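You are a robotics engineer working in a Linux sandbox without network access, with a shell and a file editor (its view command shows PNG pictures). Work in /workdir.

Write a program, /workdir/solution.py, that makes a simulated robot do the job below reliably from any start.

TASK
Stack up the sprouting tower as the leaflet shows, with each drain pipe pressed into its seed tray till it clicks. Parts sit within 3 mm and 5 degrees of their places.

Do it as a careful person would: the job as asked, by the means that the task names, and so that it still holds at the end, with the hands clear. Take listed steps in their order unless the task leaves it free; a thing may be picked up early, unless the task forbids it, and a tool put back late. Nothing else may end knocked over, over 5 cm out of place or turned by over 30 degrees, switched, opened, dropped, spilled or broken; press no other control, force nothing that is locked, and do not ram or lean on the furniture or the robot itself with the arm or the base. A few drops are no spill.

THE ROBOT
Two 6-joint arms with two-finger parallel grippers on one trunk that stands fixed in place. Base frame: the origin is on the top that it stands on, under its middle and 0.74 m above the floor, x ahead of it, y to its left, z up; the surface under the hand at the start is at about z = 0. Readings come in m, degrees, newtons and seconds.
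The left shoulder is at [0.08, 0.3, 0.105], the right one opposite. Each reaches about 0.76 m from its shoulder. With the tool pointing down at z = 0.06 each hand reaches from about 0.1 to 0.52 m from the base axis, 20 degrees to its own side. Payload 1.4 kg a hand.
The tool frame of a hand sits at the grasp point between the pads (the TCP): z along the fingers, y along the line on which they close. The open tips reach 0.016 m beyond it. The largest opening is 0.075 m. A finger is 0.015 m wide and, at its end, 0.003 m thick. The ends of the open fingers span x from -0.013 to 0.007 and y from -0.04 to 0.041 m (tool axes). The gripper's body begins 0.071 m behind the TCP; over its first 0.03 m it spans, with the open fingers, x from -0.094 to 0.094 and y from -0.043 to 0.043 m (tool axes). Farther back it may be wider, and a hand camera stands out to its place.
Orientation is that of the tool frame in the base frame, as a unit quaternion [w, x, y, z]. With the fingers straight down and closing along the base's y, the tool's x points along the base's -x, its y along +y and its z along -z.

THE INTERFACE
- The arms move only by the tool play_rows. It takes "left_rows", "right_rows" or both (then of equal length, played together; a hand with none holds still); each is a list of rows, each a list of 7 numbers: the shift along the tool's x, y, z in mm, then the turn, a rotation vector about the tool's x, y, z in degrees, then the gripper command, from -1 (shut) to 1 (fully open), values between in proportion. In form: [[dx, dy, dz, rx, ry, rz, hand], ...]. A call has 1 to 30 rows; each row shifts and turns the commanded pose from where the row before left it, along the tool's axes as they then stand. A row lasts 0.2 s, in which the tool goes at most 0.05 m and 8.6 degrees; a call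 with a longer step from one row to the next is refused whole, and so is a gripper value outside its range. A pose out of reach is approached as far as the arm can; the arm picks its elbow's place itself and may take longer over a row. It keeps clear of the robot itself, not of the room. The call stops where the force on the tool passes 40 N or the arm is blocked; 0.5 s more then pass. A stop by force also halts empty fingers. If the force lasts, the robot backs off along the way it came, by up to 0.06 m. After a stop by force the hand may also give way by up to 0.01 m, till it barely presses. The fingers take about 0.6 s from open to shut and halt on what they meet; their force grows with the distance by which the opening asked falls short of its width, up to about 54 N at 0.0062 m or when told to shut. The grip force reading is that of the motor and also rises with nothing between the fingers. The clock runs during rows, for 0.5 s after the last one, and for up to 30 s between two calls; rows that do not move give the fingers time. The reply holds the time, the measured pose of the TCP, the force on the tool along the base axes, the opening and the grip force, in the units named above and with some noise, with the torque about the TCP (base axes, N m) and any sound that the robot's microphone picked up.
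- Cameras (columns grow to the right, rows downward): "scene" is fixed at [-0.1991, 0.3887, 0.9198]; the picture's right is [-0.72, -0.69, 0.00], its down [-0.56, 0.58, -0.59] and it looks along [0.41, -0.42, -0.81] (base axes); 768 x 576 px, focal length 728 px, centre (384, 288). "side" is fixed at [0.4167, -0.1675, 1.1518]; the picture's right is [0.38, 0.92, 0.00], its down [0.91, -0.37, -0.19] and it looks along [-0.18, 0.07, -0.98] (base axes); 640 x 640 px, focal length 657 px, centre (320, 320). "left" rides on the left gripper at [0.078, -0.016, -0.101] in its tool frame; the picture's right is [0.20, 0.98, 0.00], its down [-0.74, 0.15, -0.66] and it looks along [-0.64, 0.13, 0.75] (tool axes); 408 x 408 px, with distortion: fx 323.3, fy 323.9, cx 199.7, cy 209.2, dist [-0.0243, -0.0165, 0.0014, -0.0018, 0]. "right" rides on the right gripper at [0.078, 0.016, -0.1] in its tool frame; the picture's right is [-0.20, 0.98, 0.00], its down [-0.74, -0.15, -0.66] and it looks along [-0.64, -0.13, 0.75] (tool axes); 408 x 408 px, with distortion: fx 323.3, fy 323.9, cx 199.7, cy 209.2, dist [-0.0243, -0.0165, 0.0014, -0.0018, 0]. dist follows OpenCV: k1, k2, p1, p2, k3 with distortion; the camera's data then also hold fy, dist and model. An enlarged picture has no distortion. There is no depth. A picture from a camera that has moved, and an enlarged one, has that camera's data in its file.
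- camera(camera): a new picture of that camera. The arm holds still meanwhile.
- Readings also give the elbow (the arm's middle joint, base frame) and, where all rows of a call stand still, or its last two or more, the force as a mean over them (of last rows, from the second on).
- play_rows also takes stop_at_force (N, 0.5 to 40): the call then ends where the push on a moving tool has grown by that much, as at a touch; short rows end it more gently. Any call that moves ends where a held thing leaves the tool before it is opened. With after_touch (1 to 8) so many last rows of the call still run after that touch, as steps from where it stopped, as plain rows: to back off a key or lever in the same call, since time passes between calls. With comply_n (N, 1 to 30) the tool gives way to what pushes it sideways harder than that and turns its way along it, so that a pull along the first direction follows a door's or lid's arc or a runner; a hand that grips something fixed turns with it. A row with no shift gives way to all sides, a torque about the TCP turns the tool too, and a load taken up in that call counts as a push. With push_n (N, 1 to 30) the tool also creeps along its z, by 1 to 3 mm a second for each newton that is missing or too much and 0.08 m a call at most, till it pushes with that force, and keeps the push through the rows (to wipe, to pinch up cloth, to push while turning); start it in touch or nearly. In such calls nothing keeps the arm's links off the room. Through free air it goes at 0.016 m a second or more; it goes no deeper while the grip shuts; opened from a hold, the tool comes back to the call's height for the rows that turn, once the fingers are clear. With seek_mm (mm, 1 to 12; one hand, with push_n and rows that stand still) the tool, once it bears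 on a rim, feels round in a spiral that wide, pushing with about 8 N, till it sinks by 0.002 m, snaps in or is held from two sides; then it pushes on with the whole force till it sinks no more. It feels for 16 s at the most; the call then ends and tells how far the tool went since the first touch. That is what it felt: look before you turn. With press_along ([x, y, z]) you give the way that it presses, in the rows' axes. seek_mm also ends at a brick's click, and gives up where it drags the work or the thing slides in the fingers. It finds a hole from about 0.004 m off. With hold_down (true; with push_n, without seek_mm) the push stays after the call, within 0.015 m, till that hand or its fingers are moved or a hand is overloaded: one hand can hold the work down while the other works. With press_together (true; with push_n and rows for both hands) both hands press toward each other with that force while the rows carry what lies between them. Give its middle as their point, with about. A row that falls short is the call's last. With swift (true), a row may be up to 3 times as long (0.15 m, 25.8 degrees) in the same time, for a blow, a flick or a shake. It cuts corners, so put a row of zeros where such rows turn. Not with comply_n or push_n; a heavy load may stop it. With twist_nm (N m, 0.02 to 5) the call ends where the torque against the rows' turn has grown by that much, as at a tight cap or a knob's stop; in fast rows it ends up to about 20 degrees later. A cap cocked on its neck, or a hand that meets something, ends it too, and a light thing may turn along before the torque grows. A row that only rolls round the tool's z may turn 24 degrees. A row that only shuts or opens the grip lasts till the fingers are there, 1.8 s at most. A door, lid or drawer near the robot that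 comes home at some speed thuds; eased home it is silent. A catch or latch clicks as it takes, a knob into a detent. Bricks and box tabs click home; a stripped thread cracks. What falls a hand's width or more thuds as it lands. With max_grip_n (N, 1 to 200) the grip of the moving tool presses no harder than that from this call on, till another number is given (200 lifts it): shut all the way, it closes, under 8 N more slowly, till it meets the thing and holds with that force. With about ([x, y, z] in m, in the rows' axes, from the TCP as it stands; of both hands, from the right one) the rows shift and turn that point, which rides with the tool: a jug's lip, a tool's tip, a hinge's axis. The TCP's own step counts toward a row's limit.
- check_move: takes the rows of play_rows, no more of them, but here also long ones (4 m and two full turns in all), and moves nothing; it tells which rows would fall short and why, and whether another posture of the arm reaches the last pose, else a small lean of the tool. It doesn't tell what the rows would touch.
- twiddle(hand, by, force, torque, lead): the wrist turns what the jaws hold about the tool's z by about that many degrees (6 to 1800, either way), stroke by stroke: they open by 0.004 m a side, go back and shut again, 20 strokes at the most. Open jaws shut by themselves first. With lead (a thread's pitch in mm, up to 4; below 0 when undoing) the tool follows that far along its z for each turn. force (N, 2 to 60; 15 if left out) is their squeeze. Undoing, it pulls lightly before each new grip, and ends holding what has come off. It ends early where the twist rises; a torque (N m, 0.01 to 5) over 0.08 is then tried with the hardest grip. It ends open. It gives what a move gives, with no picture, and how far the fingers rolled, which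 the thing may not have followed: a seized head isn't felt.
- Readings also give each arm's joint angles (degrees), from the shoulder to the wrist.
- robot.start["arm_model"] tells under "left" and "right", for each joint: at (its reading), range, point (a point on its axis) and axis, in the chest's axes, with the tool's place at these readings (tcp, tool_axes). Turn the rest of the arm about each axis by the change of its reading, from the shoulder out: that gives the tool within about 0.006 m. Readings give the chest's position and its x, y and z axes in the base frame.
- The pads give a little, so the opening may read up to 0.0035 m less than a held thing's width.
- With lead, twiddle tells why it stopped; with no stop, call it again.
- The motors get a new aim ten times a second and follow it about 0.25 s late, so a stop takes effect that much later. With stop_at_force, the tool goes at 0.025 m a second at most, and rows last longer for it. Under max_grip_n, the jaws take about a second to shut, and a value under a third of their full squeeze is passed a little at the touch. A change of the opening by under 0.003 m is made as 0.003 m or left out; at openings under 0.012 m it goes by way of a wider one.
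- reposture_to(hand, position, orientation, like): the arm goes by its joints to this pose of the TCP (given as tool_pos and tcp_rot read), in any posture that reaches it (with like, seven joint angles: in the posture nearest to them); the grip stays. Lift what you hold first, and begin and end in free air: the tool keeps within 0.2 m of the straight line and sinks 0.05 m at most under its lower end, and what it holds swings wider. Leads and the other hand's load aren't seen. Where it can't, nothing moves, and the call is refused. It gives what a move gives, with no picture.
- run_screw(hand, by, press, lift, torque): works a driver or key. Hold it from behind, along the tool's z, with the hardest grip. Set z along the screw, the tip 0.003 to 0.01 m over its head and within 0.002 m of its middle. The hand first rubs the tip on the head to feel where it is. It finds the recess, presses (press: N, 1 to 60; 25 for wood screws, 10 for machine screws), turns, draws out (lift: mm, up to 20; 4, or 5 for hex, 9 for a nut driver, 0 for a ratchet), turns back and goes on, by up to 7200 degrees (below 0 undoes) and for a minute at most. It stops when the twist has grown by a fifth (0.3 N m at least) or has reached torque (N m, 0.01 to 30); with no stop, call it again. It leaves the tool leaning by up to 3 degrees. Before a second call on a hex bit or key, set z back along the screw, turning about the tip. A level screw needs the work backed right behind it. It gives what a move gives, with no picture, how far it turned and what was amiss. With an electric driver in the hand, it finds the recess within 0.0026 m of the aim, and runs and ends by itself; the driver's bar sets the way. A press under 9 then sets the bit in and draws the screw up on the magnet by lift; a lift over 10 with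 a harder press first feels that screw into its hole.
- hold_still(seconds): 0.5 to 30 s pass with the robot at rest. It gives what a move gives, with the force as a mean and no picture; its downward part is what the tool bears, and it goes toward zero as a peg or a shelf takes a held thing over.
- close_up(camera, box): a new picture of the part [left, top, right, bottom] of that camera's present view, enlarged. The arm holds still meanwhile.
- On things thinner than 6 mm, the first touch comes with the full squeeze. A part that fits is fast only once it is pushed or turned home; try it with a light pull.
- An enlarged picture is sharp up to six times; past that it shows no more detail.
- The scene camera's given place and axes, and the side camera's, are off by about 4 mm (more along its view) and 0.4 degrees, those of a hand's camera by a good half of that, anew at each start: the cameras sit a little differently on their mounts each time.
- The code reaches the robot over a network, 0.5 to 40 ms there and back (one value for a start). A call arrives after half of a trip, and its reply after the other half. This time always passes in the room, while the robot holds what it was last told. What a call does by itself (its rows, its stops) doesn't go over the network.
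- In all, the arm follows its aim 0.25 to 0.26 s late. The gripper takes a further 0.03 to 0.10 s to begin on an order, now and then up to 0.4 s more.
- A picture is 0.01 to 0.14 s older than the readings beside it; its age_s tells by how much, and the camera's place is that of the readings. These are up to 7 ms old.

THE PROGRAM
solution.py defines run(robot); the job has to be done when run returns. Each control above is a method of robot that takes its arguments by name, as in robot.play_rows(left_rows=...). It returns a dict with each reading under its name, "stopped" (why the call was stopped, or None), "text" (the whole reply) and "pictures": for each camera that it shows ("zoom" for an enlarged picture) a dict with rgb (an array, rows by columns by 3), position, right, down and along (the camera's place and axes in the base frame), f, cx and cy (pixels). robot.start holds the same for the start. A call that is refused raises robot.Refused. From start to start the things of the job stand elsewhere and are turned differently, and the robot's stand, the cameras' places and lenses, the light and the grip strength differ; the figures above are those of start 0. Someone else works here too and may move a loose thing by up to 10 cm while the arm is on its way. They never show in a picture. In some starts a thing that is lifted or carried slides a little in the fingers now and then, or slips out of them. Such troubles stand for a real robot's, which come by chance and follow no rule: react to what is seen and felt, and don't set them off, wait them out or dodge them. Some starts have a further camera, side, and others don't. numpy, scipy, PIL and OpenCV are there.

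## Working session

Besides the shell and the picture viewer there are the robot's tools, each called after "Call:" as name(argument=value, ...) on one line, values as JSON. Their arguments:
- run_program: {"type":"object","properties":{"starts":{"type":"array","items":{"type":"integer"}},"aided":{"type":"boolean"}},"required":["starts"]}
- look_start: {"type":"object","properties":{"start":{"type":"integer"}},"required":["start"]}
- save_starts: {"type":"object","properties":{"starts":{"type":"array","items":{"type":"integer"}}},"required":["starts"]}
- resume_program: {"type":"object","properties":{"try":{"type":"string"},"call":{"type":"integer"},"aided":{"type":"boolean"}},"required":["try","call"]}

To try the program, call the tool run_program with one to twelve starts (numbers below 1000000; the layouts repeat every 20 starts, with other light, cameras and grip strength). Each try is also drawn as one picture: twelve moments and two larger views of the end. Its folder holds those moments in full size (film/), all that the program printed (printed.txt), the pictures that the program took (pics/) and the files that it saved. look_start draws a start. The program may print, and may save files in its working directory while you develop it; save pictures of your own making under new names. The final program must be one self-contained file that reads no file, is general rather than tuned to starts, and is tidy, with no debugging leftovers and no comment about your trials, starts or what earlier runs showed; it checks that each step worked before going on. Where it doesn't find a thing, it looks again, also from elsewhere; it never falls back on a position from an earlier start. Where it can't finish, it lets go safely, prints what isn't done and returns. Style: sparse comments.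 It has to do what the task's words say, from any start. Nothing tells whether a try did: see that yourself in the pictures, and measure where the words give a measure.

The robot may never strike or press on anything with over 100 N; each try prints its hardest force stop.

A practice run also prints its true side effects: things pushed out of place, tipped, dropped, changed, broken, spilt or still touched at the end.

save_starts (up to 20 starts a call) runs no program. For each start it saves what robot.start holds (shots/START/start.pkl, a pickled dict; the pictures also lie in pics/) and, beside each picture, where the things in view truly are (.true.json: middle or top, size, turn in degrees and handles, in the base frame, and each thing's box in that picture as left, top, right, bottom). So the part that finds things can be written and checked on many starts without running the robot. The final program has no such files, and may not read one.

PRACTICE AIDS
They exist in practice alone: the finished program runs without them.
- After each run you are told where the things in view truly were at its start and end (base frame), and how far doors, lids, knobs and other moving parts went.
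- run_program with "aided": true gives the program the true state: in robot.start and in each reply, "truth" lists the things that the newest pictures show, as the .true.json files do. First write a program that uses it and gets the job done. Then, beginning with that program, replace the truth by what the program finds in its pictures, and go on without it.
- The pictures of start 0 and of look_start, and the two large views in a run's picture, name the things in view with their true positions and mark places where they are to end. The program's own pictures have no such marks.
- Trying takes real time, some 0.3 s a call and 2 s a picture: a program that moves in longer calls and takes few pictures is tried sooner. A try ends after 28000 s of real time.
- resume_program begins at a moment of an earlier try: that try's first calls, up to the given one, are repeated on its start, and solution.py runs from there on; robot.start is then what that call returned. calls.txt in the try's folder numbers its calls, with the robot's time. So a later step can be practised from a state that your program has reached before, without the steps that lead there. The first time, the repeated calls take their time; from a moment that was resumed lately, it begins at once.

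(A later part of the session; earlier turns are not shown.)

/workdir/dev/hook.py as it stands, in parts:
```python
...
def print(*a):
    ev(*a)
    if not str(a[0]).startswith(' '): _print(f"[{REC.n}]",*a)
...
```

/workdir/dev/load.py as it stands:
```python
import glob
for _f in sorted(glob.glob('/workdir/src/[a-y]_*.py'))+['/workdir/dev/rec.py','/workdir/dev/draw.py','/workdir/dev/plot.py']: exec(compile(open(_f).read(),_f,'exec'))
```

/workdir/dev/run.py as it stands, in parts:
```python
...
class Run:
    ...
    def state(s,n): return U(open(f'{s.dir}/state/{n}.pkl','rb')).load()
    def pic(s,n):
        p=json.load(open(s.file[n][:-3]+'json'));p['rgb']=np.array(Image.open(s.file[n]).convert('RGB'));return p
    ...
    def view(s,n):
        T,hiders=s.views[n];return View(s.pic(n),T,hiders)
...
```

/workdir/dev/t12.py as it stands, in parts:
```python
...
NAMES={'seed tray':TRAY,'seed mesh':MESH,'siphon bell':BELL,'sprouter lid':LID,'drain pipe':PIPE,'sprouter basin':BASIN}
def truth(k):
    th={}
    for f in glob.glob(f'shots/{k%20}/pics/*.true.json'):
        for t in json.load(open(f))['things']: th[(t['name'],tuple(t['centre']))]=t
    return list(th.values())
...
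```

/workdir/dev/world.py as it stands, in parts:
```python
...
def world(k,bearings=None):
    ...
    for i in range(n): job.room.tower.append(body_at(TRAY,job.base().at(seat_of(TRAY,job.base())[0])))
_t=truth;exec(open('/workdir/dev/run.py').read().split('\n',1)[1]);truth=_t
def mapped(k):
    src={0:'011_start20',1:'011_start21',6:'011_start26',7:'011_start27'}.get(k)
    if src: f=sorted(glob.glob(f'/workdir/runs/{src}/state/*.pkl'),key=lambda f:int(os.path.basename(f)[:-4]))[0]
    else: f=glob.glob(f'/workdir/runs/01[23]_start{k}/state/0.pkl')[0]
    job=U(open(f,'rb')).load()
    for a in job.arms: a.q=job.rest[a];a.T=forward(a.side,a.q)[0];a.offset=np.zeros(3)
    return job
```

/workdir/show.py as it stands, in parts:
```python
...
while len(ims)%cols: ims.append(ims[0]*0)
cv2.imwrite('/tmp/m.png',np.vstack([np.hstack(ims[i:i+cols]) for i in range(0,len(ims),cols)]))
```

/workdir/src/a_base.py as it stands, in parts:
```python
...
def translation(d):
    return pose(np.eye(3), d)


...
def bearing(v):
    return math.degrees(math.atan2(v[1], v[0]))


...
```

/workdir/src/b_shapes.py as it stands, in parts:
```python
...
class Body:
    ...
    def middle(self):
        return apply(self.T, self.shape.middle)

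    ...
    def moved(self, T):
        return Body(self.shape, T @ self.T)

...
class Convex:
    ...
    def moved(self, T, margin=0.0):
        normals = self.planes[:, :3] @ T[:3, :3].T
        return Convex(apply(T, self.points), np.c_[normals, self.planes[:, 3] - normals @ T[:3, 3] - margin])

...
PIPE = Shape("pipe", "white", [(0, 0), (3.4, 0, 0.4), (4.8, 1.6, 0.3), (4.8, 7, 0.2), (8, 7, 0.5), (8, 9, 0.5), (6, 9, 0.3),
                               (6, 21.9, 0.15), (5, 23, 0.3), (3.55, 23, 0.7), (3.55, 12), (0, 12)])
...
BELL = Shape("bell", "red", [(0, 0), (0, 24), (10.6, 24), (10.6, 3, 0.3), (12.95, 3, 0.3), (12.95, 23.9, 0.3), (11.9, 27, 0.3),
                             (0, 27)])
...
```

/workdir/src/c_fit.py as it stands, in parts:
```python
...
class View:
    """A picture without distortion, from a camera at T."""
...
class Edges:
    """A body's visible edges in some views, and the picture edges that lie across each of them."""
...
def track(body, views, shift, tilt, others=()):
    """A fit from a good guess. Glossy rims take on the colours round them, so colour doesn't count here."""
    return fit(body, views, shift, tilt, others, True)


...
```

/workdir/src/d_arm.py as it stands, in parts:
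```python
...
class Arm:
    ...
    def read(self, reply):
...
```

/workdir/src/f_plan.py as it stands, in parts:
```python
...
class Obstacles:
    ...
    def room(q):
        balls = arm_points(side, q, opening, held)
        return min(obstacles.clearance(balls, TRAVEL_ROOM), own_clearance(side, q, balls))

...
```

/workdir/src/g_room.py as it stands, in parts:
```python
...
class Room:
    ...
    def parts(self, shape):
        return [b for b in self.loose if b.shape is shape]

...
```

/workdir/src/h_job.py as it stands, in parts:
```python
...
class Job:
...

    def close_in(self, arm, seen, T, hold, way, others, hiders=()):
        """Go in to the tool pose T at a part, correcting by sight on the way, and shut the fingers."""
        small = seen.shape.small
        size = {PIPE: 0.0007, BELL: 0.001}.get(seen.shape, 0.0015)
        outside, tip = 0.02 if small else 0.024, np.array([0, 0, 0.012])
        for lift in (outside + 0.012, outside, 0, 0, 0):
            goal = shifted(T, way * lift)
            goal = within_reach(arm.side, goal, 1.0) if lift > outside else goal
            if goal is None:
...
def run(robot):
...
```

```bash
cd /workdir && cat > dev/t40.py <<'EOF'
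exec(open('/workdir/dev/run.py').read())
def overlay(view,bs,txt):
    im=np.ascontiguousarray(view.rgb[:,:,::-1]).astype(np.uint8)
    for b in bs:
      e=Edges(b,[view],[x for x in bs if x is not b],3,100,True)
      if e.n:
        like=(e.strength*np.exp(-0.5*(e.at/0.8)**2)).max(1)
        for u,l in zip(e.uv,like): cv2.circle(im,(int(u[0]*16-8),int(u[1]*16-8)),10,(255,0,255) if l<0.3 else (255,255,0),-1,cv2.LINE_AA,4)
    cv2.putText(im,txt,(4,18),0,0.5,(0,255,255),1)
    return im
ims=[]
for name in ('011_start21','011_start26','011_start27','011_start23','011_start22'):
    R=Run(name);states=sorted(int(os.path.basename(f)[:-4]) for f in glob.glob(R.dir+'/state/*.pkl'));seen={}
    for f in R.fits:
        if f['caller']=='close_in' and f['out'].shape is PIPE and f['out'].middle[2]<0.05:
            st=max(s for s in states if s<f['n'][0])
            if st in seen: continue
            seen[st]=1;job=R.state(st);b=f['out']
            part=min(job.room.parts(PIPE),key=lambda p:np.linalg.norm(p.middle-b.middle));off=b.middle-part.middle
            sight=[g for g in R.fits if g['caller']=='sight' and st<g['n'][0]<f['n'][0]][-1];n=sight['n'][0]-1;b=sight['out'];off=b.middle-part.middle
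            v=View(R.pic(n),*R.views[n+1]);bs=[b];txt=f'{name[-2:]}:{n}'
            for s in job.room.fixtures:
                if isinstance(s,Body) and np.linalg.norm(s.middle-part.middle)<0.05:
                    g=s.moved(translation(off));r=track(track(g,[v],np.diag([0.004,0.004,0.001]),1,[b]),[v],0.001,1,[b]);bs.append(r)
                    txt+=f' {r.score:.2f}{np.round((r.middle-g.middle)*1e3).astype(int)}'
            ims.append(overlay(v,bs,txt))
while len(ims)%4: ims.append(ims[0]*0)
cv2.imwrite('/tmp/m.png',np.vstack([np.hstack(ims[i:i+4]) for i in range(0,len(ims),4)]))
EOF
python3 dev/t40.py
```

```text
(no output)
```

View /tmp/m.png

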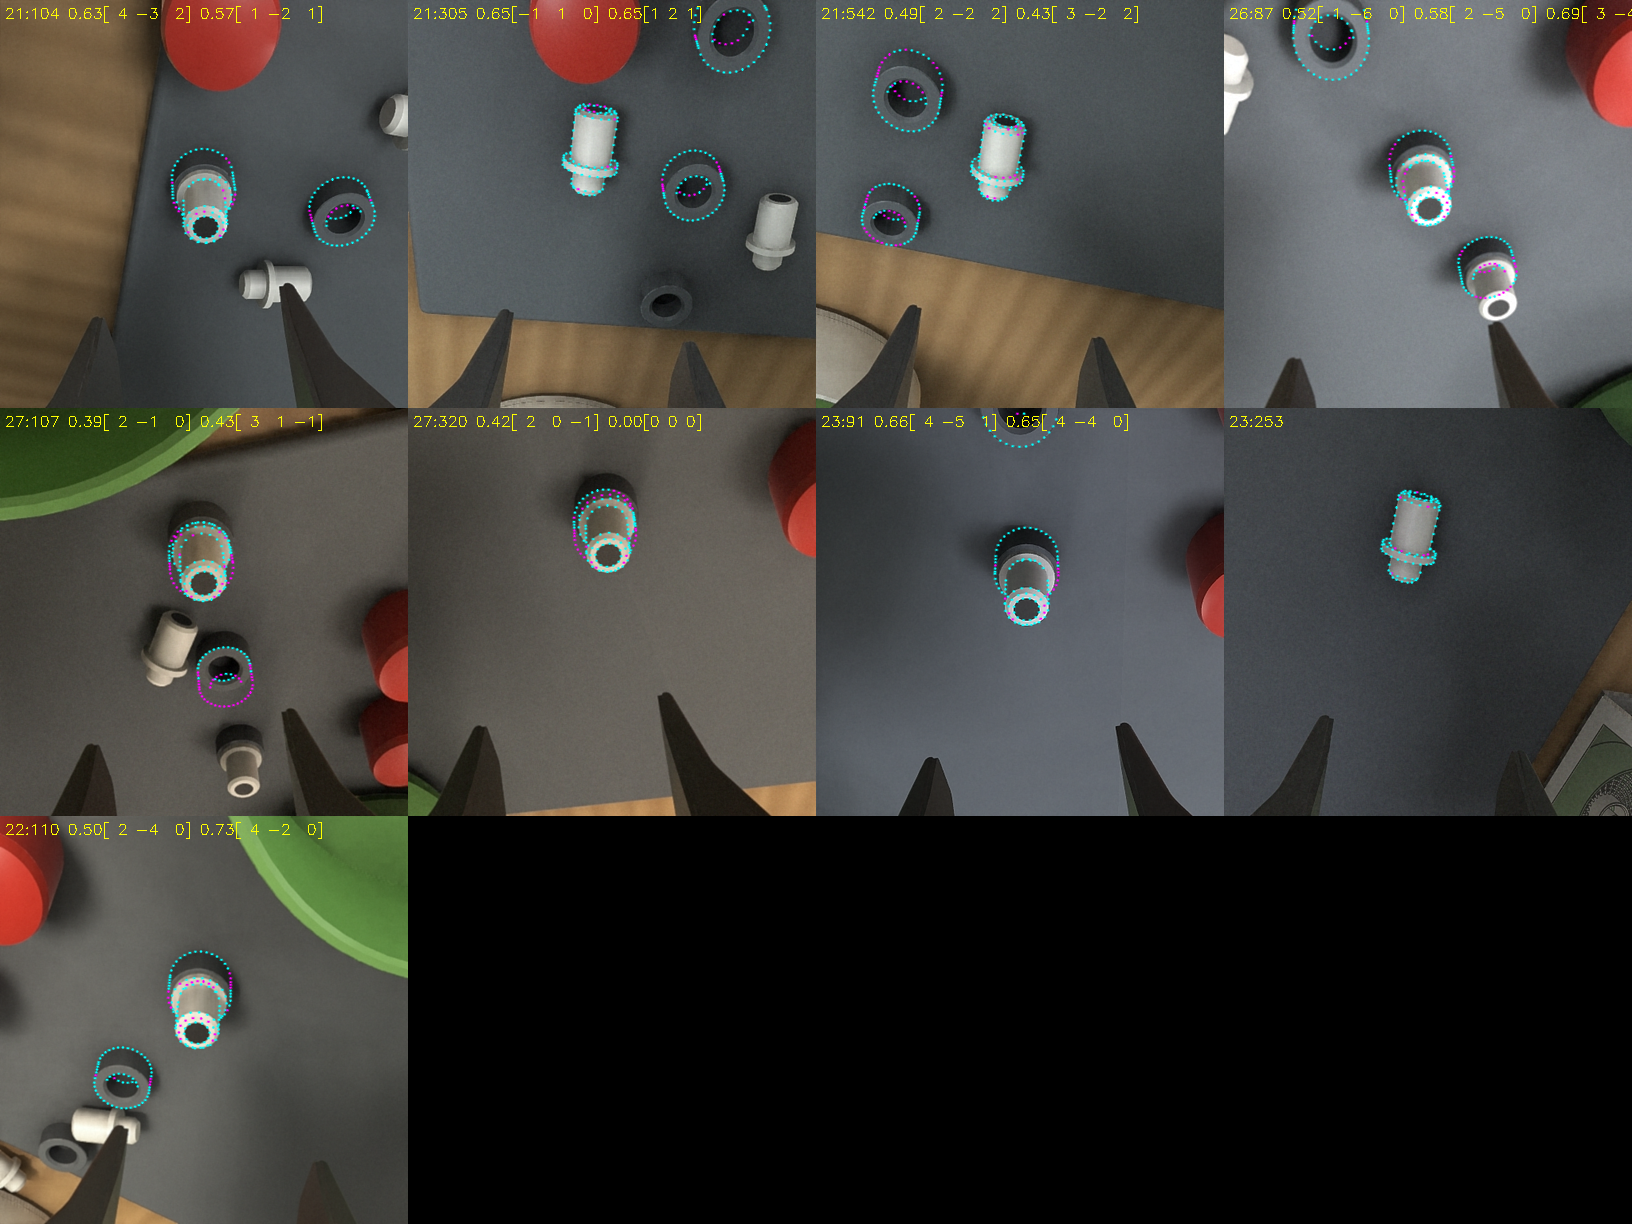

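```bash
cd /workdir && cat > dev/t41.py <<'EOF'
exec(open('/workdir/dev/world.py').read())
for k in range(20):
    job=mapped(k);T=truth(k);offs=[]
    for part in job.room.parts(PIPE)+job.room.parts(BELL):
        t=min((t for t in T if NAMES.get(t['name']) is part.shape),key=lambda t:np.linalg.norm(t['centre']-part.middle))
        offs.append(part.middle-t['centre'])
    o=np.median(offs,0);s=f"{k} off {np.round(o[:2]*1e3)} spread {np.abs(np.array(offs)-o)[:,:2].max()*1e3:.0f}"
    for n in ('tray board','mesh board'):
        t=[t for t in T if n in t['name']]
        if t:
            B,q=job.room.plates[n];s+=f" | {np.round((B[:2,3]-t[0]['centre'][:2]-o[:2])*1e3)} {bearing(B[:3,0])-t[0]['yaw']-90:.0f} q{q:.2f}"
    print(s,'side' if len(job.cameras)>1 else '')
EOF
python3 dev/t41.py
```

```text
0 off [-16.   1.] spread 4 | [-3.  4.] 1 q0.40 | [-4.  8.] 0 q0.52 side
1 off [ 6. -1.] spread 1 | [-1.  1.] 0 q0.39 | [1. 1.] -1 q0.50 side
2 off [-8.  4.] spread 2 | [1. 1.] -1 q0.45 | [-4.  4.] 0 q0.59 side
3 off [-7. -1.] spread 3 | [1. 2.] -1 q0.36 | [-2.  1.] -1 q0.53 side
4 off [-3.  7.] spread 2 | [ 6. -5.] 0 q0.54 | [0. 3.] 0 q0.45 side
5 off [ 1. -2.] spread 2 | [-1.  0.] -1 q0.39 | [-2.  2.] 0 q0.50 side
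6 off [-6. -7.] spread 3 | [-1.  2.] 0 q0.31 | [-5.  0.] -1 q0.56 side
7 off [4. 6.] spread 2 | [-1.  3.] 0 q0.37 | [-0.  1.] 0 q0.62 side
8 off [4. 7.] spread 7 | [1. 1.] 0 q0.37 side
9 off [ 9. -6.] spread 2 | [2. 1.] -1 q0.31 | [-1. -3.] -1 q0.60 side
10 off [3. 7.] spread 1 | [-0.  1.] -1 q0.38 | [-3.  2.] 0 q0.57 side
11 off [-5. -5.] spread 1 | [-3. -2.] 0 q0.54 side
12 off [ 8. -4.] spread 2 | [-1.  2.] 0 q0.33 | [ 1. -1.] 0 q0.47 side
13 off [-5. -3.] spread 1 | [0. 0.] 0 q0.60 | [-2.  3.] 0 q0.33 side
14 off [8. 3.] spread 1 | [-2. -0.] 0 q0.41 | [0. 4.] 0 q0.67 side
15 off [4. 6.] spread 2 | [-1.  2.] 1 q0.49 | [-5.  2.] 0 q0.41 side
16 off [  1. -15.] spread 2 | [-1.  1.] 0 q0.32 | [-3. -2.] 0 q0.59 side
17 off [ 2. -1.] spread 2 | [-4.  1.] -1 q0.45 side
18 off [ 1. -4.] spread 2 | [-3.  2.] 0 q0.59 | [-0.  2.] 0 q0.64 side
19 off [ 9. -9.] spread 2 | [0. 2.] 0 q0.32 | [ 2. -4.] 0 q0.38 side
```

```bash
cd /workdir && ls -la . src dev && wc -l src/*.py && cat build.sh && cat src/a_base.py src/b_shapes.py
```

```text
.:
total 156
drwxr-xr-x  9 agent agent  4096 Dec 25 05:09 .
drwxr-xr-x 22 root  root   4096 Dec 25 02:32 ..
drwxr-xr-x  2 agent agent  4096 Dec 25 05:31 __pycache__
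-rw-r--r--  1 agent agent   150 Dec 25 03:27 build.sh
drwxr-xr-x  2 agent agent  4096 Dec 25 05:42 dev
-rwxr-xr-x  1 agent agent   314 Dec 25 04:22 ev.sh
-rw-r--r--  1 agent agent   533 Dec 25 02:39 mont.py
drwxr-xr-x  2 agent agent  4096 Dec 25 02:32 pics
drwxr-xr-x 48 agent agent  4096 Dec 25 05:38 runs
drwxr-xr-x 22 agent agent  4096 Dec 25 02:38 shots
-rw-r--r--  1 agent agent  1061 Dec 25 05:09 show.py
-rw-r--r--  1 agent agent 99870 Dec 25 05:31 solution.py
drwxr-xr-x  2 agent agent  4096 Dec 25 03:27 src
drwxr-xr-x  3 agent agent  4096 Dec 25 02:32 start0

dev:
total 288
drwxr-xr-x 2 agent agent  4096 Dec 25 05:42 .
drwxr-xr-x 9 agent agent  4096 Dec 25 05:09 ..
-rw-r--r-- 1 agent agent  4366 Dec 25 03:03 dims.py
-rw-r--r-- 1 agent agent  1770 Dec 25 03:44 dims2.py
-rw-r--r-- 1 agent agent  1918 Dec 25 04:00 dims3.py
-rw-r--r-- 1 agent agent  1304 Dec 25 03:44 draw.py
-rw-r--r-- 1 agent agent  5866 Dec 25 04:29 hook.py
-rw-r--r-- 1 agent agent  1324 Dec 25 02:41 kin.py
-rw-r--r-- 1 agent agent   179 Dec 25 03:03 load.py
-rw-r--r-- 1 agent agent  1790 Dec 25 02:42 p1.py
-rw-r--r-- 1 agent agent   865 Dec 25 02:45 p2.py
-rw-r--r-- 1 agent agent  1807 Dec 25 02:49 p3.py
-rw-r--r-- 1 agent agent  2678 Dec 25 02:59 p4.py
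-rw-r--r-- 1 agent agent  1485 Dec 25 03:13 p5.py
-rw-r--r-- 1 agent agent  1205 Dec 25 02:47 plot.py
-rw-r--r-- 1 agent agent   485 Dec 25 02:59 rec.py
-rw-r--r-- 1 agent agent  3133 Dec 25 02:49 rig.py
-rw-r--r-- 1 agent agent  2319 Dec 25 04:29 run.py
-rw-r--r-- 1 agent agent 97944 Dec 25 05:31 solution_011.py
-rw-r--r-- 1 agent agent   280 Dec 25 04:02 sub.py
-rw-r--r-- 1 agent agent  1082 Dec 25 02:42 t1.py
-rw-r--r-- 1 agent agent   339 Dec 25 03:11 t10.py
-rw-r--r-- 1 agent agent  1582 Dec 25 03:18 t11.py
-rw-r--r-- 1 agent agent  1270 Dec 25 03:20 t12.py
-rw-r--r-- 1 agent agent  1482 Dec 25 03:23 t13.py
-rw-r--r-- 1 agent agent   787 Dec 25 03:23 t14.py
-rw-r--r-- 1 agent agent   773 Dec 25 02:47 t2.py
-rw-r--r-- 1 agent agent  1396 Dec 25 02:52 t3.py
-rw-r--r-- 1 agent agent   502 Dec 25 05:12 t30.py
-rw-r--r-- 1 agent agent  2237 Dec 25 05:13 t31.py
-rw-r--r-- 1 agent agent  1731 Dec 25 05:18 t32.py
-rw-r--r-- 1 agent agent   660 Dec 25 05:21 t33.py
-rw-r--r-- 1 agent agent  1282 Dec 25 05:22 t34.py
-rw-r--r-- 1 agent agent   682 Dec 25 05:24 t35.py
-rw-r--r-- 1 agent agent  1470 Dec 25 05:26 t36.py
-rw-r--r-- 1 agent agent  1050 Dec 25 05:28 t37.py
-rw-r--r-- 1 agent agent  1178 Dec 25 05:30 t38.py
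-rw-r--r-- 1 agent agent  1087 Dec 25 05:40 t39.py
-rw-r--r-- 1 agent agent  1170 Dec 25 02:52 t4.py
-rw-r--r-- 1 agent agent  1805 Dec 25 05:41 t40.py
-rw-r--r-- 1 agent agent   729 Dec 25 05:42 t41.py
-rw-r--r-- 1 agent agent  1003 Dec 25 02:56 t5.py
-rw-r--r-- 1 agent agent  1404 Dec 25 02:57 t6.py
-rw-r--r-- 1 agent agent  1113 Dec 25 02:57 t7.py
-rw-r--r-- 1 agent agent   253 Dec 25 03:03 t8.py
-rw-r--r-- 1 agent agent  1018 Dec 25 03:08 t9.py
-rw-r--r-- 1 agent agent  1898 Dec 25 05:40 world.py

src:
total 116
drwxr-xr-x 2 agent agent  4096 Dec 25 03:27 .
drwxr-xr-x 9 agent agent  4096 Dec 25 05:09 ..
-rw-r--r-- 1 agent agent  4462 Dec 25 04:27 a_base.py
-rw-r--r-- 1 agent agent 10594 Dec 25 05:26 b_shapes.py
-rw-r--r-- 1 agent agent 11298 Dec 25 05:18 c_fit.py
-rw-r--r-- 1 agent agent  8337 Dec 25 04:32 d_arm.py
-rw-r--r-- 1 agent agent  9297 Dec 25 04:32 e_find.py
-rw-r--r-- 1 agent agent  9033 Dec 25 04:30 f_plan.py
-rw-r--r-- 1 agent agent  7986 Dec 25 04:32 g_room.py
-rw-r--r-- 1 agent agent 32590 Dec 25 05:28 h_job.py
  137 src/a_base.py
  214 src/b_shapes.py
  217 src/c_fit.py
  184 src/d_arm.py
  175 src/e_find.py
  181 src/f_plan.py
  142 src/g_room.py
  618 src/h_job.py
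 1868 total
cd /workdir; if [ "$1" = final ]; then cat src/*.py > solution.py; else cat src/*.py dev/hook.py > solution.py; fi; python3 -m py_compile solution.py
import functools
import math
import numpy as np
import cv2
from scipy.sparse.csgraph import dijkstra
from scipy.spatial import ConvexHull
from scipy.spatial.distance import cdist
from scipy.spatial.transform import Rotation

UP = np.array([0.0, 0.0, 1.0])


def unit(v):
    v = np.asarray(v, float)
    return v / max(math.sqrt(v @ v), 1e-12)


def rot(axis, deg):
    return cv2.Rodrigues(unit(axis) * math.radians(deg))[0]


def rotvec(R):
    return np.degrees(Rotation.from_matrix(R).as_rotvec())


def from_rotvec(v):
    return cv2.Rodrigues(np.radians(v))[0]


def pose(R, p):
    T = np.eye(4)
    T[:3, :3], T[:3, 3] = R, p
    return T


def translation(d):
    return pose(np.eye(3), d)


def inv(T):
    return pose(T[:3, :3].T, -T[:3, :3].T @ T[:3, 3])


def apply(T, p):
    return np.asarray(p) @ T[:3, :3].T + T[:3, 3]


def angle(a, b):
    return math.degrees(math.acos(max(-1.0, min(1.0, float(unit(a) @ unit(b))))))


def leeway(size, *more):
    """Errors to allow for, as columns: `size` every way, and more along the given vectors."""
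    return np.column_stack([size * np.eye(3), *more])


def gauge(errors):
    """The matrix that measures a vector in units of a leeway."""
    return np.linalg.inv(np.linalg.cholesky(errors @ errors.T))


def heading(deg):
    return np.array([math.cos(math.radians(deg)), math.sin(math.radians(deg)), 0.0])


def bearing(v):
    return math.degrees(math.atan2(v[1], v[0]))


def wrap(deg):
    return (deg + 180.0) % 360.0 - 180.0


def tool_axes(yaw, lean=0.0):
    """Fingers down with the hand facing `yaw`, then swung `lean` degrees that way."""
    return rot(UP, yaw) @ rot([0, 1, 0], -lean) @ np.diag([-1.0, 1.0, -1.0])


# ---------------------------------------------------------------- kinematics

SHOULDER_R, SHOULDER_Z, UPPER, FORE, FORE_RISE = 0.02, 0.105, 0.264, 0.245, 0.06
WRIST_DROP, WRIST_IN_TOOL = 0.074, np.array([-0.044, 0.0, -0.1663])
Q_LOW = np.array([-148.0, -88.0, 2.0, -88.0, -88.0, -118.0])
Q_HIGH = np.array([148.0, 118.0, 175.0, 88.0, 88.0, 118.0])


def arm_base(side):
    return np.array([0.06, 0.3 if side == "left" else -0.3, 0.0])


def forward(side, q):
    """The tool's pose, and the points that the links run through, for joint angles q."""
    y = [0, 1, 0]
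    R = rot(UP, q[0])
    shoulder = arm_base(side) + R @ [SHOULDER_R, 0, SHOULDER_Z]
    R = R @ rot(y, q[1])
    elbow = shoulder + R @ [0, 0, UPPER]
    R = R @ rot(y, q[2] - 90)
    knee = elbow + R @ [0.05, 0, FORE_RISE]
    wrist = elbow + R @ [FORE, 0, FORE_RISE]
    R = R @ rot(y, q[3] - 90)
    hand = wrist + R @ [0, 0, -WRIST_DROP]
    R = R @ rot([1, 0, 0], q[4]) @ rot(UP, q[5]) @ np.diag([-1.0, 1.0, -1.0])
    return pose(R, hand - R @ WRIST_IN_TOOL), np.array([shoulder, elbow, knee, wrist, hand])


def inverse(side, T):
    """Joint angles for a tool pose, and how many degrees are left to the nearest limit."""
    R = T[:3, :3]
    w = T[:3, 3] + R @ WRIST_IN_TOOL - arm_base(side)
    q0 = math.atan2(w[1], w[0])
    c, s = math.cos(q0), math.sin(q0)
    M = np.array([[c, s, 0], [-s, c, 0], [0, 0, 1]]) @ R * [-1.0, 1.0, -1.0]
    q4 = math.asin(max(-1.0, min(1.0, -M[1, 2])))
    pitch = math.atan2(M[0, 2], M[2, 2])
    q5 = math.atan2(M[1, 0], M[1, 1])
    r = math.hypot(w[0], w[1]) + WRIST_DROP * math.sin(pitch) - SHOULDER_R
    z = w[2] + WRIST_DROP * math.cos(pitch) - SHOULDER_Z
    fore = math.hypot(FORE, FORE_RISE)
    cos_bend = (r * r + z * z - UPPER ** 2 - fore ** 2) / (2 * UPPER * fore)
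    bend = math.acos(max(-1.0, min(1.0, cos_bend)))
    q1 = math.atan2(r, z) - math.atan2(fore * math.sin(bend), UPPER + fore * math.cos(bend))
    q2 = bend + math.atan2(FORE_RISE, FORE)
    q = np.degrees([q0, q1, q2, pitch + math.pi - q1 - q2, q4, q5])
    q[3] = wrap(q[3])
    stretch = math.degrees(bend) - 22.0 if cos_bend < 1 else -22.0 - 300 * (cos_bend - 1)
    return q, min(float(np.min(np.minimum(q - Q_LOW, Q_HIGH - q))), stretch)


def jacobian(side, q, point):
    """Shift of a point that rides with the tool (m) and turn of the tool (degrees), per degree of each joint."""
    T, (shoulder, elbow, _, wrist, hand) = forward(side, q)
    across = heading(q[0] + 90)
    swing = rot(across, q[1] + q[2] + q[3] - 180) @ heading(q[0])
    axes = np.array([UP, across, across, across, swing, -T[:3, 2]])
    levers = point - np.array([arm_base(side), shoulder, elbow, wrist, hand, hand])
    return np.vstack([np.cross(axes, levers).T * math.pi / 180, axes.T])


# ---------------------------------------------------------------- shapes

class Shape:
    """A solid of revolution; the outline runs anticlockwise in (radius, height), in mm.

    A third number marks a corner that shows as a line on the surface, and gives its weight.
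    """

    def __init__(self, name, colour, outline):
        self.name, self.colour = name, colour
        self.a = np.array([v[:2] for v in outline], float) * 1e-3
        self.b = np.roll(self.a, -1, 0)
        self.crease = np.array([v[2] if len(v) > 2 else 0.0 for v in outline])
        d = self.b - self.a
        self.normal = np.c_[d[:, 1], -d[:, 0]] / np.linalg.norm(d, axis=1)[:, None]
        self.radius, self.low, self.high = self.a[:, 0].max(), self.a[:, 1].min(), self.a[:, 1].max()
        self.middle = np.array([0, 0, (self.low + self.high) / 2])
        self.extent = math.hypot(self.radius, (self.high - self.low) / 2)
        self.small = self.extent < 0.03
        self.flat = np.abs(d[:, 1]) < 1e-9
        self.side = ~self.flat & (self.a[:, 0] + self.b[:, 0] > 0)

    def first_hit(self, eye, points):
        """Where the rays from eye meet the solid, as a fraction of the way to the points."""
        D = points - eye
        dz = np.where(np.abs(D[:, 2]) < 1e-9, 1e-9, D[:, 2])[:, None]
        a, b = self.a[self.flat], self.b[self.flat]
        t = (a[:, 1] - eye[2]) / dz
        r = np.hypot(eye[0] + t * D[:, :1], eye[1] + t * D[:, 1:2])
        ok = (t > 0) & (r >= np.minimum(a[:, 0], b[:, 0])) & (r <= np.maximum(a[:, 0], b[:, 0]))
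        best = np.where(ok, t, np.inf).min(1)
        a, b = self.a[self.side], self.b[self.side]
        k = (b[:, 0] - a[:, 0]) / (b[:, 1] - a[:, 1])
        r0, dr = a[:, 0] + k * (eye[2] - a[:, 1]), k * dz
        qa = (D[:, :2] ** 2).sum(1)[:, None] - dr ** 2
        qa = np.where(np.abs(qa) < 1e-14, 1e-14, qa)
        qb = (D[:, :2] @ eye[:2])[:, None] - r0 * dr
        disc = qb ** 2 - qa * (eye[:2] @ eye[:2] - r0 ** 2)
        root = np.sqrt(np.maximum(disc, 0))
        for t in ((-qb - root) / qa, (-qb + root) / qa):
            z = eye[2] + t * dz
            ok = (disc > 0) & (t > 0) & (z >= np.minimum(a[:, 1], b[:, 1])) & (z <= np.maximum(a[:, 1], b[:, 1]))
            best = np.minimum(best, np.where(ok, t, np.inf).min(1))
        return best

    def distance(self, points):
        rz = np.c_[np.hypot(points[:, 0], points[:, 1]), points[:, 2]]
        real = self.flat | self.side
        a, d = self.a[real], (self.b - self.a)[real]
        gap = rz[:, None] - a
        gap = gap - d * np.clip((gap * d).sum(2) / (d * d).sum(1), 0, 1)[..., None]
        low, high = np.minimum(a[:, 1], a[:, 1] + d[:, 1]), np.maximum(a[:, 1], a[:, 1] + d[:, 1])
        wall = a[:, 0] + (rz[:, 1:] - a[:, 1]) * d[:, 0] / np.where(high > low, d[:, 1], 1)
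        within = ((rz[:, 1:] >= low) & (rz[:, 1:] < high) & (wall > rz[:, :1])).sum(1) % 2
        return np.sqrt((gap ** 2).sum(2).min(1)) * (1 - 2 * within)

    def rings(self, n=20):
        t = np.linspace(0, 2 * np.pi, n, endpoint=False)
        return np.vstack([np.c_[r * np.cos(t), r * np.sin(t), np.full(n, z)] for r, z in self.a])

    def contours(self, eye, step):
        """Edges seen from eye: points, tangents, outward normals, weights, and which lie on the outline."""
        parts = []
        for i, (r, z) in enumerate(self.a):
            n0, n1 = self.normal[i - 1], self.normal[i]
            convex = n0[0] * n1[1] - n0[1] * n1[0] > 0
            if r < 1e-4 or not (convex or self.crease[i]):
                continue
            n = max(12, int(2 * np.pi * r / step))
            phi = (np.arange(n) + 0.5) * 2 * np.pi / n
            c, s, zero = np.cos(phi), np.sin(phi), np.zeros(n)
            dr, dz = eye[0] * c + eye[1] * s - r, eye[2] - z
            f0, f1 = n0[0] * dr + n0[1] * dz > 0, n1[0] * dr + n1[1] * dz > 0
            w = np.where(f0 & f1, self.crease[i], ((f0 ^ f1) & convex) * 1.0)
            m = n0 + n1
            parts.append(np.c_[r * c, r * s, zero + z, -s, c, zero, m[0] * c, m[0] * s, zero + m[1], w, f0 ^ f1])
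        rho, toward = math.hypot(eye[0], eye[1]), math.atan2(eye[1], eye[0])
        for a, b, (nr, nz) in zip(self.a, self.b, self.normal):
            n = int(round(np.linalg.norm(b - a) / step))
            if nr < 0.3 or n == 0 or abs(a[0] * nr - nz * (eye[2] - a[1])) >= nr * rho:
                continue
            half = math.acos((a[0] * nr - nz * (eye[2] - a[1])) / (nr * rho))
            rz = a + ((np.arange(n) + 0.5) / n)[:, None] * (b - a)
            for phi in (toward - half, toward + half):
                c, s = math.cos(phi), math.sin(phi)
                rest = [-nz * c, -nz * s, nr, nr * c, nr * s, nz, 1.0, 1.0]
                parts.append(np.c_[rz[:, 0] * c, rz[:, 0] * s, rz[:, 1], np.tile(rest, (n, 1))])
        E = np.vstack(parts)
        E = E[E[:, 9] > 0]
        ray = E[:, :3] - eye
        out = np.cross(ray, E[:, 3:6])
        out *= (np.sign((out * E[:, 6:9]).sum(1)) / np.maximum(np.linalg.norm(out, axis=1), 1e-12))[:, None]
        hit = self.first_hit(eye, E[:, :3] + out * 6e-5)
        seen = hit > 1 - 6e-4 / np.linalg.norm(ray, axis=1)
        return E[seen, :3], E[seen, 3:6], out[seen], E[seen, 9], np.isinf(hit[seen]) & (E[seen, 10] > 0)


class Body:
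    """A shape at a pose; the turn about its own axis has no meaning."""

    def __init__(self, shape, T):
        self.shape, self.T, self.extent = shape, T, shape.extent

    @property
    def origin(self):
        return self.T[:3, 3]

    @property
    def axis(self):
        return self.T[:3, 2]

    @property
    def middle(self):
        return apply(self.T, self.shape.middle)

    def at(self, height):
        return self.origin + self.axis * height

    def moved(self, T):
        return Body(self.shape, T @ self.T)

    def first_hit(self, eye, points):
        back = inv(self.T)
        return self.shape.first_hit(apply(back, eye), apply(back, points))

    def distance(self, points):
        return self.shape.distance((points - self.origin) @ self.T[:3, :3])


def turn_onto(a, b):
    axis = np.cross(a, b)
    return rot(axis if np.linalg.norm(axis) > 1e-9 else np.cross(a, [0.6, 0.8, 0.01]), angle(a, b))


def body_at(shape, point, axis=UP, height=0.0):
    """A body whose axis passes through point, at that height above its origin."""
    return Body(shape, pose(turn_onto(UP, axis), np.asarray(point) - unit(axis) * height))


class Convex:
    def __init__(self, points, planes=None):
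        self.points = np.asarray(points, float)
        self.planes = np.unique(ConvexHull(self.points).equations.round(6), axis=0) if planes is None else planes
        self.middle = self.points.mean(0)
        self.extent = np.linalg.norm(self.points - self.middle, axis=1).max()

    def moved(self, T, margin=0.0):
        normals = self.planes[:, :3] @ T[:3, :3].T
        return Convex(apply(T, self.points), np.c_[normals, self.planes[:, 3] - normals @ T[:3, 3] - margin])

    def first_hit(self, eye, points):
        slope = (points - eye) @ self.planes[:, :3].T
        slope = np.where(np.abs(slope) < 1e-12, 1e-12, slope)
        t = -(self.planes[:, :3] @ eye + self.planes[:, 3]) / slope
        enter, leave = np.where(slope < 0, t, 0).max(1), np.where(slope > 0, t, np.inf).min(1)
        return np.where(enter < leave, enter, np.inf)

    def distance(self, points):
        return (points @ self.planes[:, :3].T + self.planes[:, 3]).max(1)


def box(x, y, z):
    corners = [(a, b, c) for a in x for b in y for c in z]
    return Convex(corners, np.c_[np.vstack([-np.eye(3), np.eye(3)]), [x[0], y[0], z[0], -x[1], -y[1], -z[1]]])


@functools.lru_cache(maxsize=None)
def rod(length, radius):
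    rings = ((-0.9 * radius, 0.55), (-0.3 * radius, 1.08), (length + 0.3 * radius, 1.08), (length + 0.9 * radius, 0.55))
    return Convex([heading(a) * radius * r + UP * z for z, r in rings for a in range(0, 360, 45)])


def bar(a, b, radius):
    d = np.subtract(b, a)
    return rod(round(math.sqrt(d @ d), 3), radius).moved(pose(turn_onto(UP, d), a))


# A finger in sections: z, its extent in x, and its inner and outer face in y (mm).
FINGER = np.array([(16, -5, 7, 0, 2.5), (-10, -30, 7, 0, 7), (-33, -50, 7, 0.5, 17), (-46, -76, 7, 1, 25), (-62, -94, 7, 1, 26)])
FINGER_PIECES = [Convex([(x * 1e-3, y * 1e-3, s[0] * 1e-3) for s in pair for x in s[1:3] for y in s[3:5]])
                 for pair in zip(FINGER, FINGER[1:])]
PALM = box((-0.096, 0.008), (-0.05, 0.05), (-0.09, -0.06))
MOTORS = box((-0.08, -0.008), (-0.036, 0.036), (-0.21, -0.09))
CAMERA_MOUNT = box((0.0, 0.1), (-0.03, 0.03), (-0.125, -0.095))


def hand_solids(T, opening, margin=0.0):
    sides = [T @ pose(np.diag([1.0, s, 1.0]), [0, s * opening / 2, 0]) for s in (1, -1)]
    return [piece.moved(S, margin) for S in sides for piece in FINGER_PIECES] + [PALM.moved(T, margin)]


def arm_solids(side, q, opening, margin=0.0):
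    T, joints = forward(side, q)
    joints = [arm_base(side), *joints]
    links = [bar(a, b, 0.042 + margin) for a, b in zip(joints, joints[1:])]
    return links + [MOTORS.moved(T, margin), CAMERA_MOUNT.moved(T, margin)] + hand_solids(T, opening, margin)


BASIN = Shape("basin", "white", [(0, 0), (57, 0), (60, 3), (60, 45.5, 0.2), (59.5, 46, 0.3), (56, 46, 0.2), (55, 45, 0.3),
                                 (55, 6.5, 0.1), (0, 6.5)])
TRAY_OUTLINE = [(5, 0), (51.5, 0, 0.1), (53.5, 2, 0.1), (53.5, 8), (58, 8), (58, 48, 0.4), (55.6, 48, 0.3), (55, 47.2, 0.2),
                (55, 11.7), (8.9, 11.7, 0.1), (8.9, 16, 0.4), (6.1, 16, 0.4), (5, 14.6, 0.4)]
TRAY = Shape("tray", "green", TRAY_OUTLINE)
PIPE = Shape("pipe", "white", [(0, 0), (3.4, 0, 0.4), (4.8, 1.6, 0.3), (4.8, 7, 0.2), (8, 7, 0.5), (8, 9, 0.5), (6, 9, 0.3),
                               (6, 21.9, 0.15), (5, 23, 0.3), (3.55, 23, 0.7), (3.55, 12), (0, 12)])
MESH = Shape("mesh", "white", [(13.7, 0), (53.5, 0, 0.2), (53.5, 5, 0.2), (17, 5), (17, 18, 0.5), (14.9, 18, 0.2), (13.7, 16.8, 0.3)])
HUB = Shape("hub", "white", [(13.7, 0), (14, 0), (17, 5), (17, 18, 0.5), (14.9, 18, 0.2), (13.7, 16.8, 0.3)])
BELL = Shape("bell", "red", [(0, 0), (0, 24), (10.6, 24), (10.6, 3, 0.3), (12.95, 3, 0.3), (12.95, 23.9, 0.3), (11.9, 27, 0.3),
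                             (0, 27)])
STACKS = [Shape("stack", "green", [(5, 8 - 40 * n), (58, 8 - 40 * n), *TRAY_OUTLINE[5:]]) for n in range(3)]
LID = Shape("lid", "dark green", [(0, 8), (50.5, 8), (50.5, 0), (52, 0, 0.1), (53.5, 2, 0.1), (53.5, 8), (58, 8, 0.2),
                                  (58, 10.5, 0.2), (12, 14.5, 0.2), (12, 30, 0.4), (10, 32, 0.4), (0, 32)])
```

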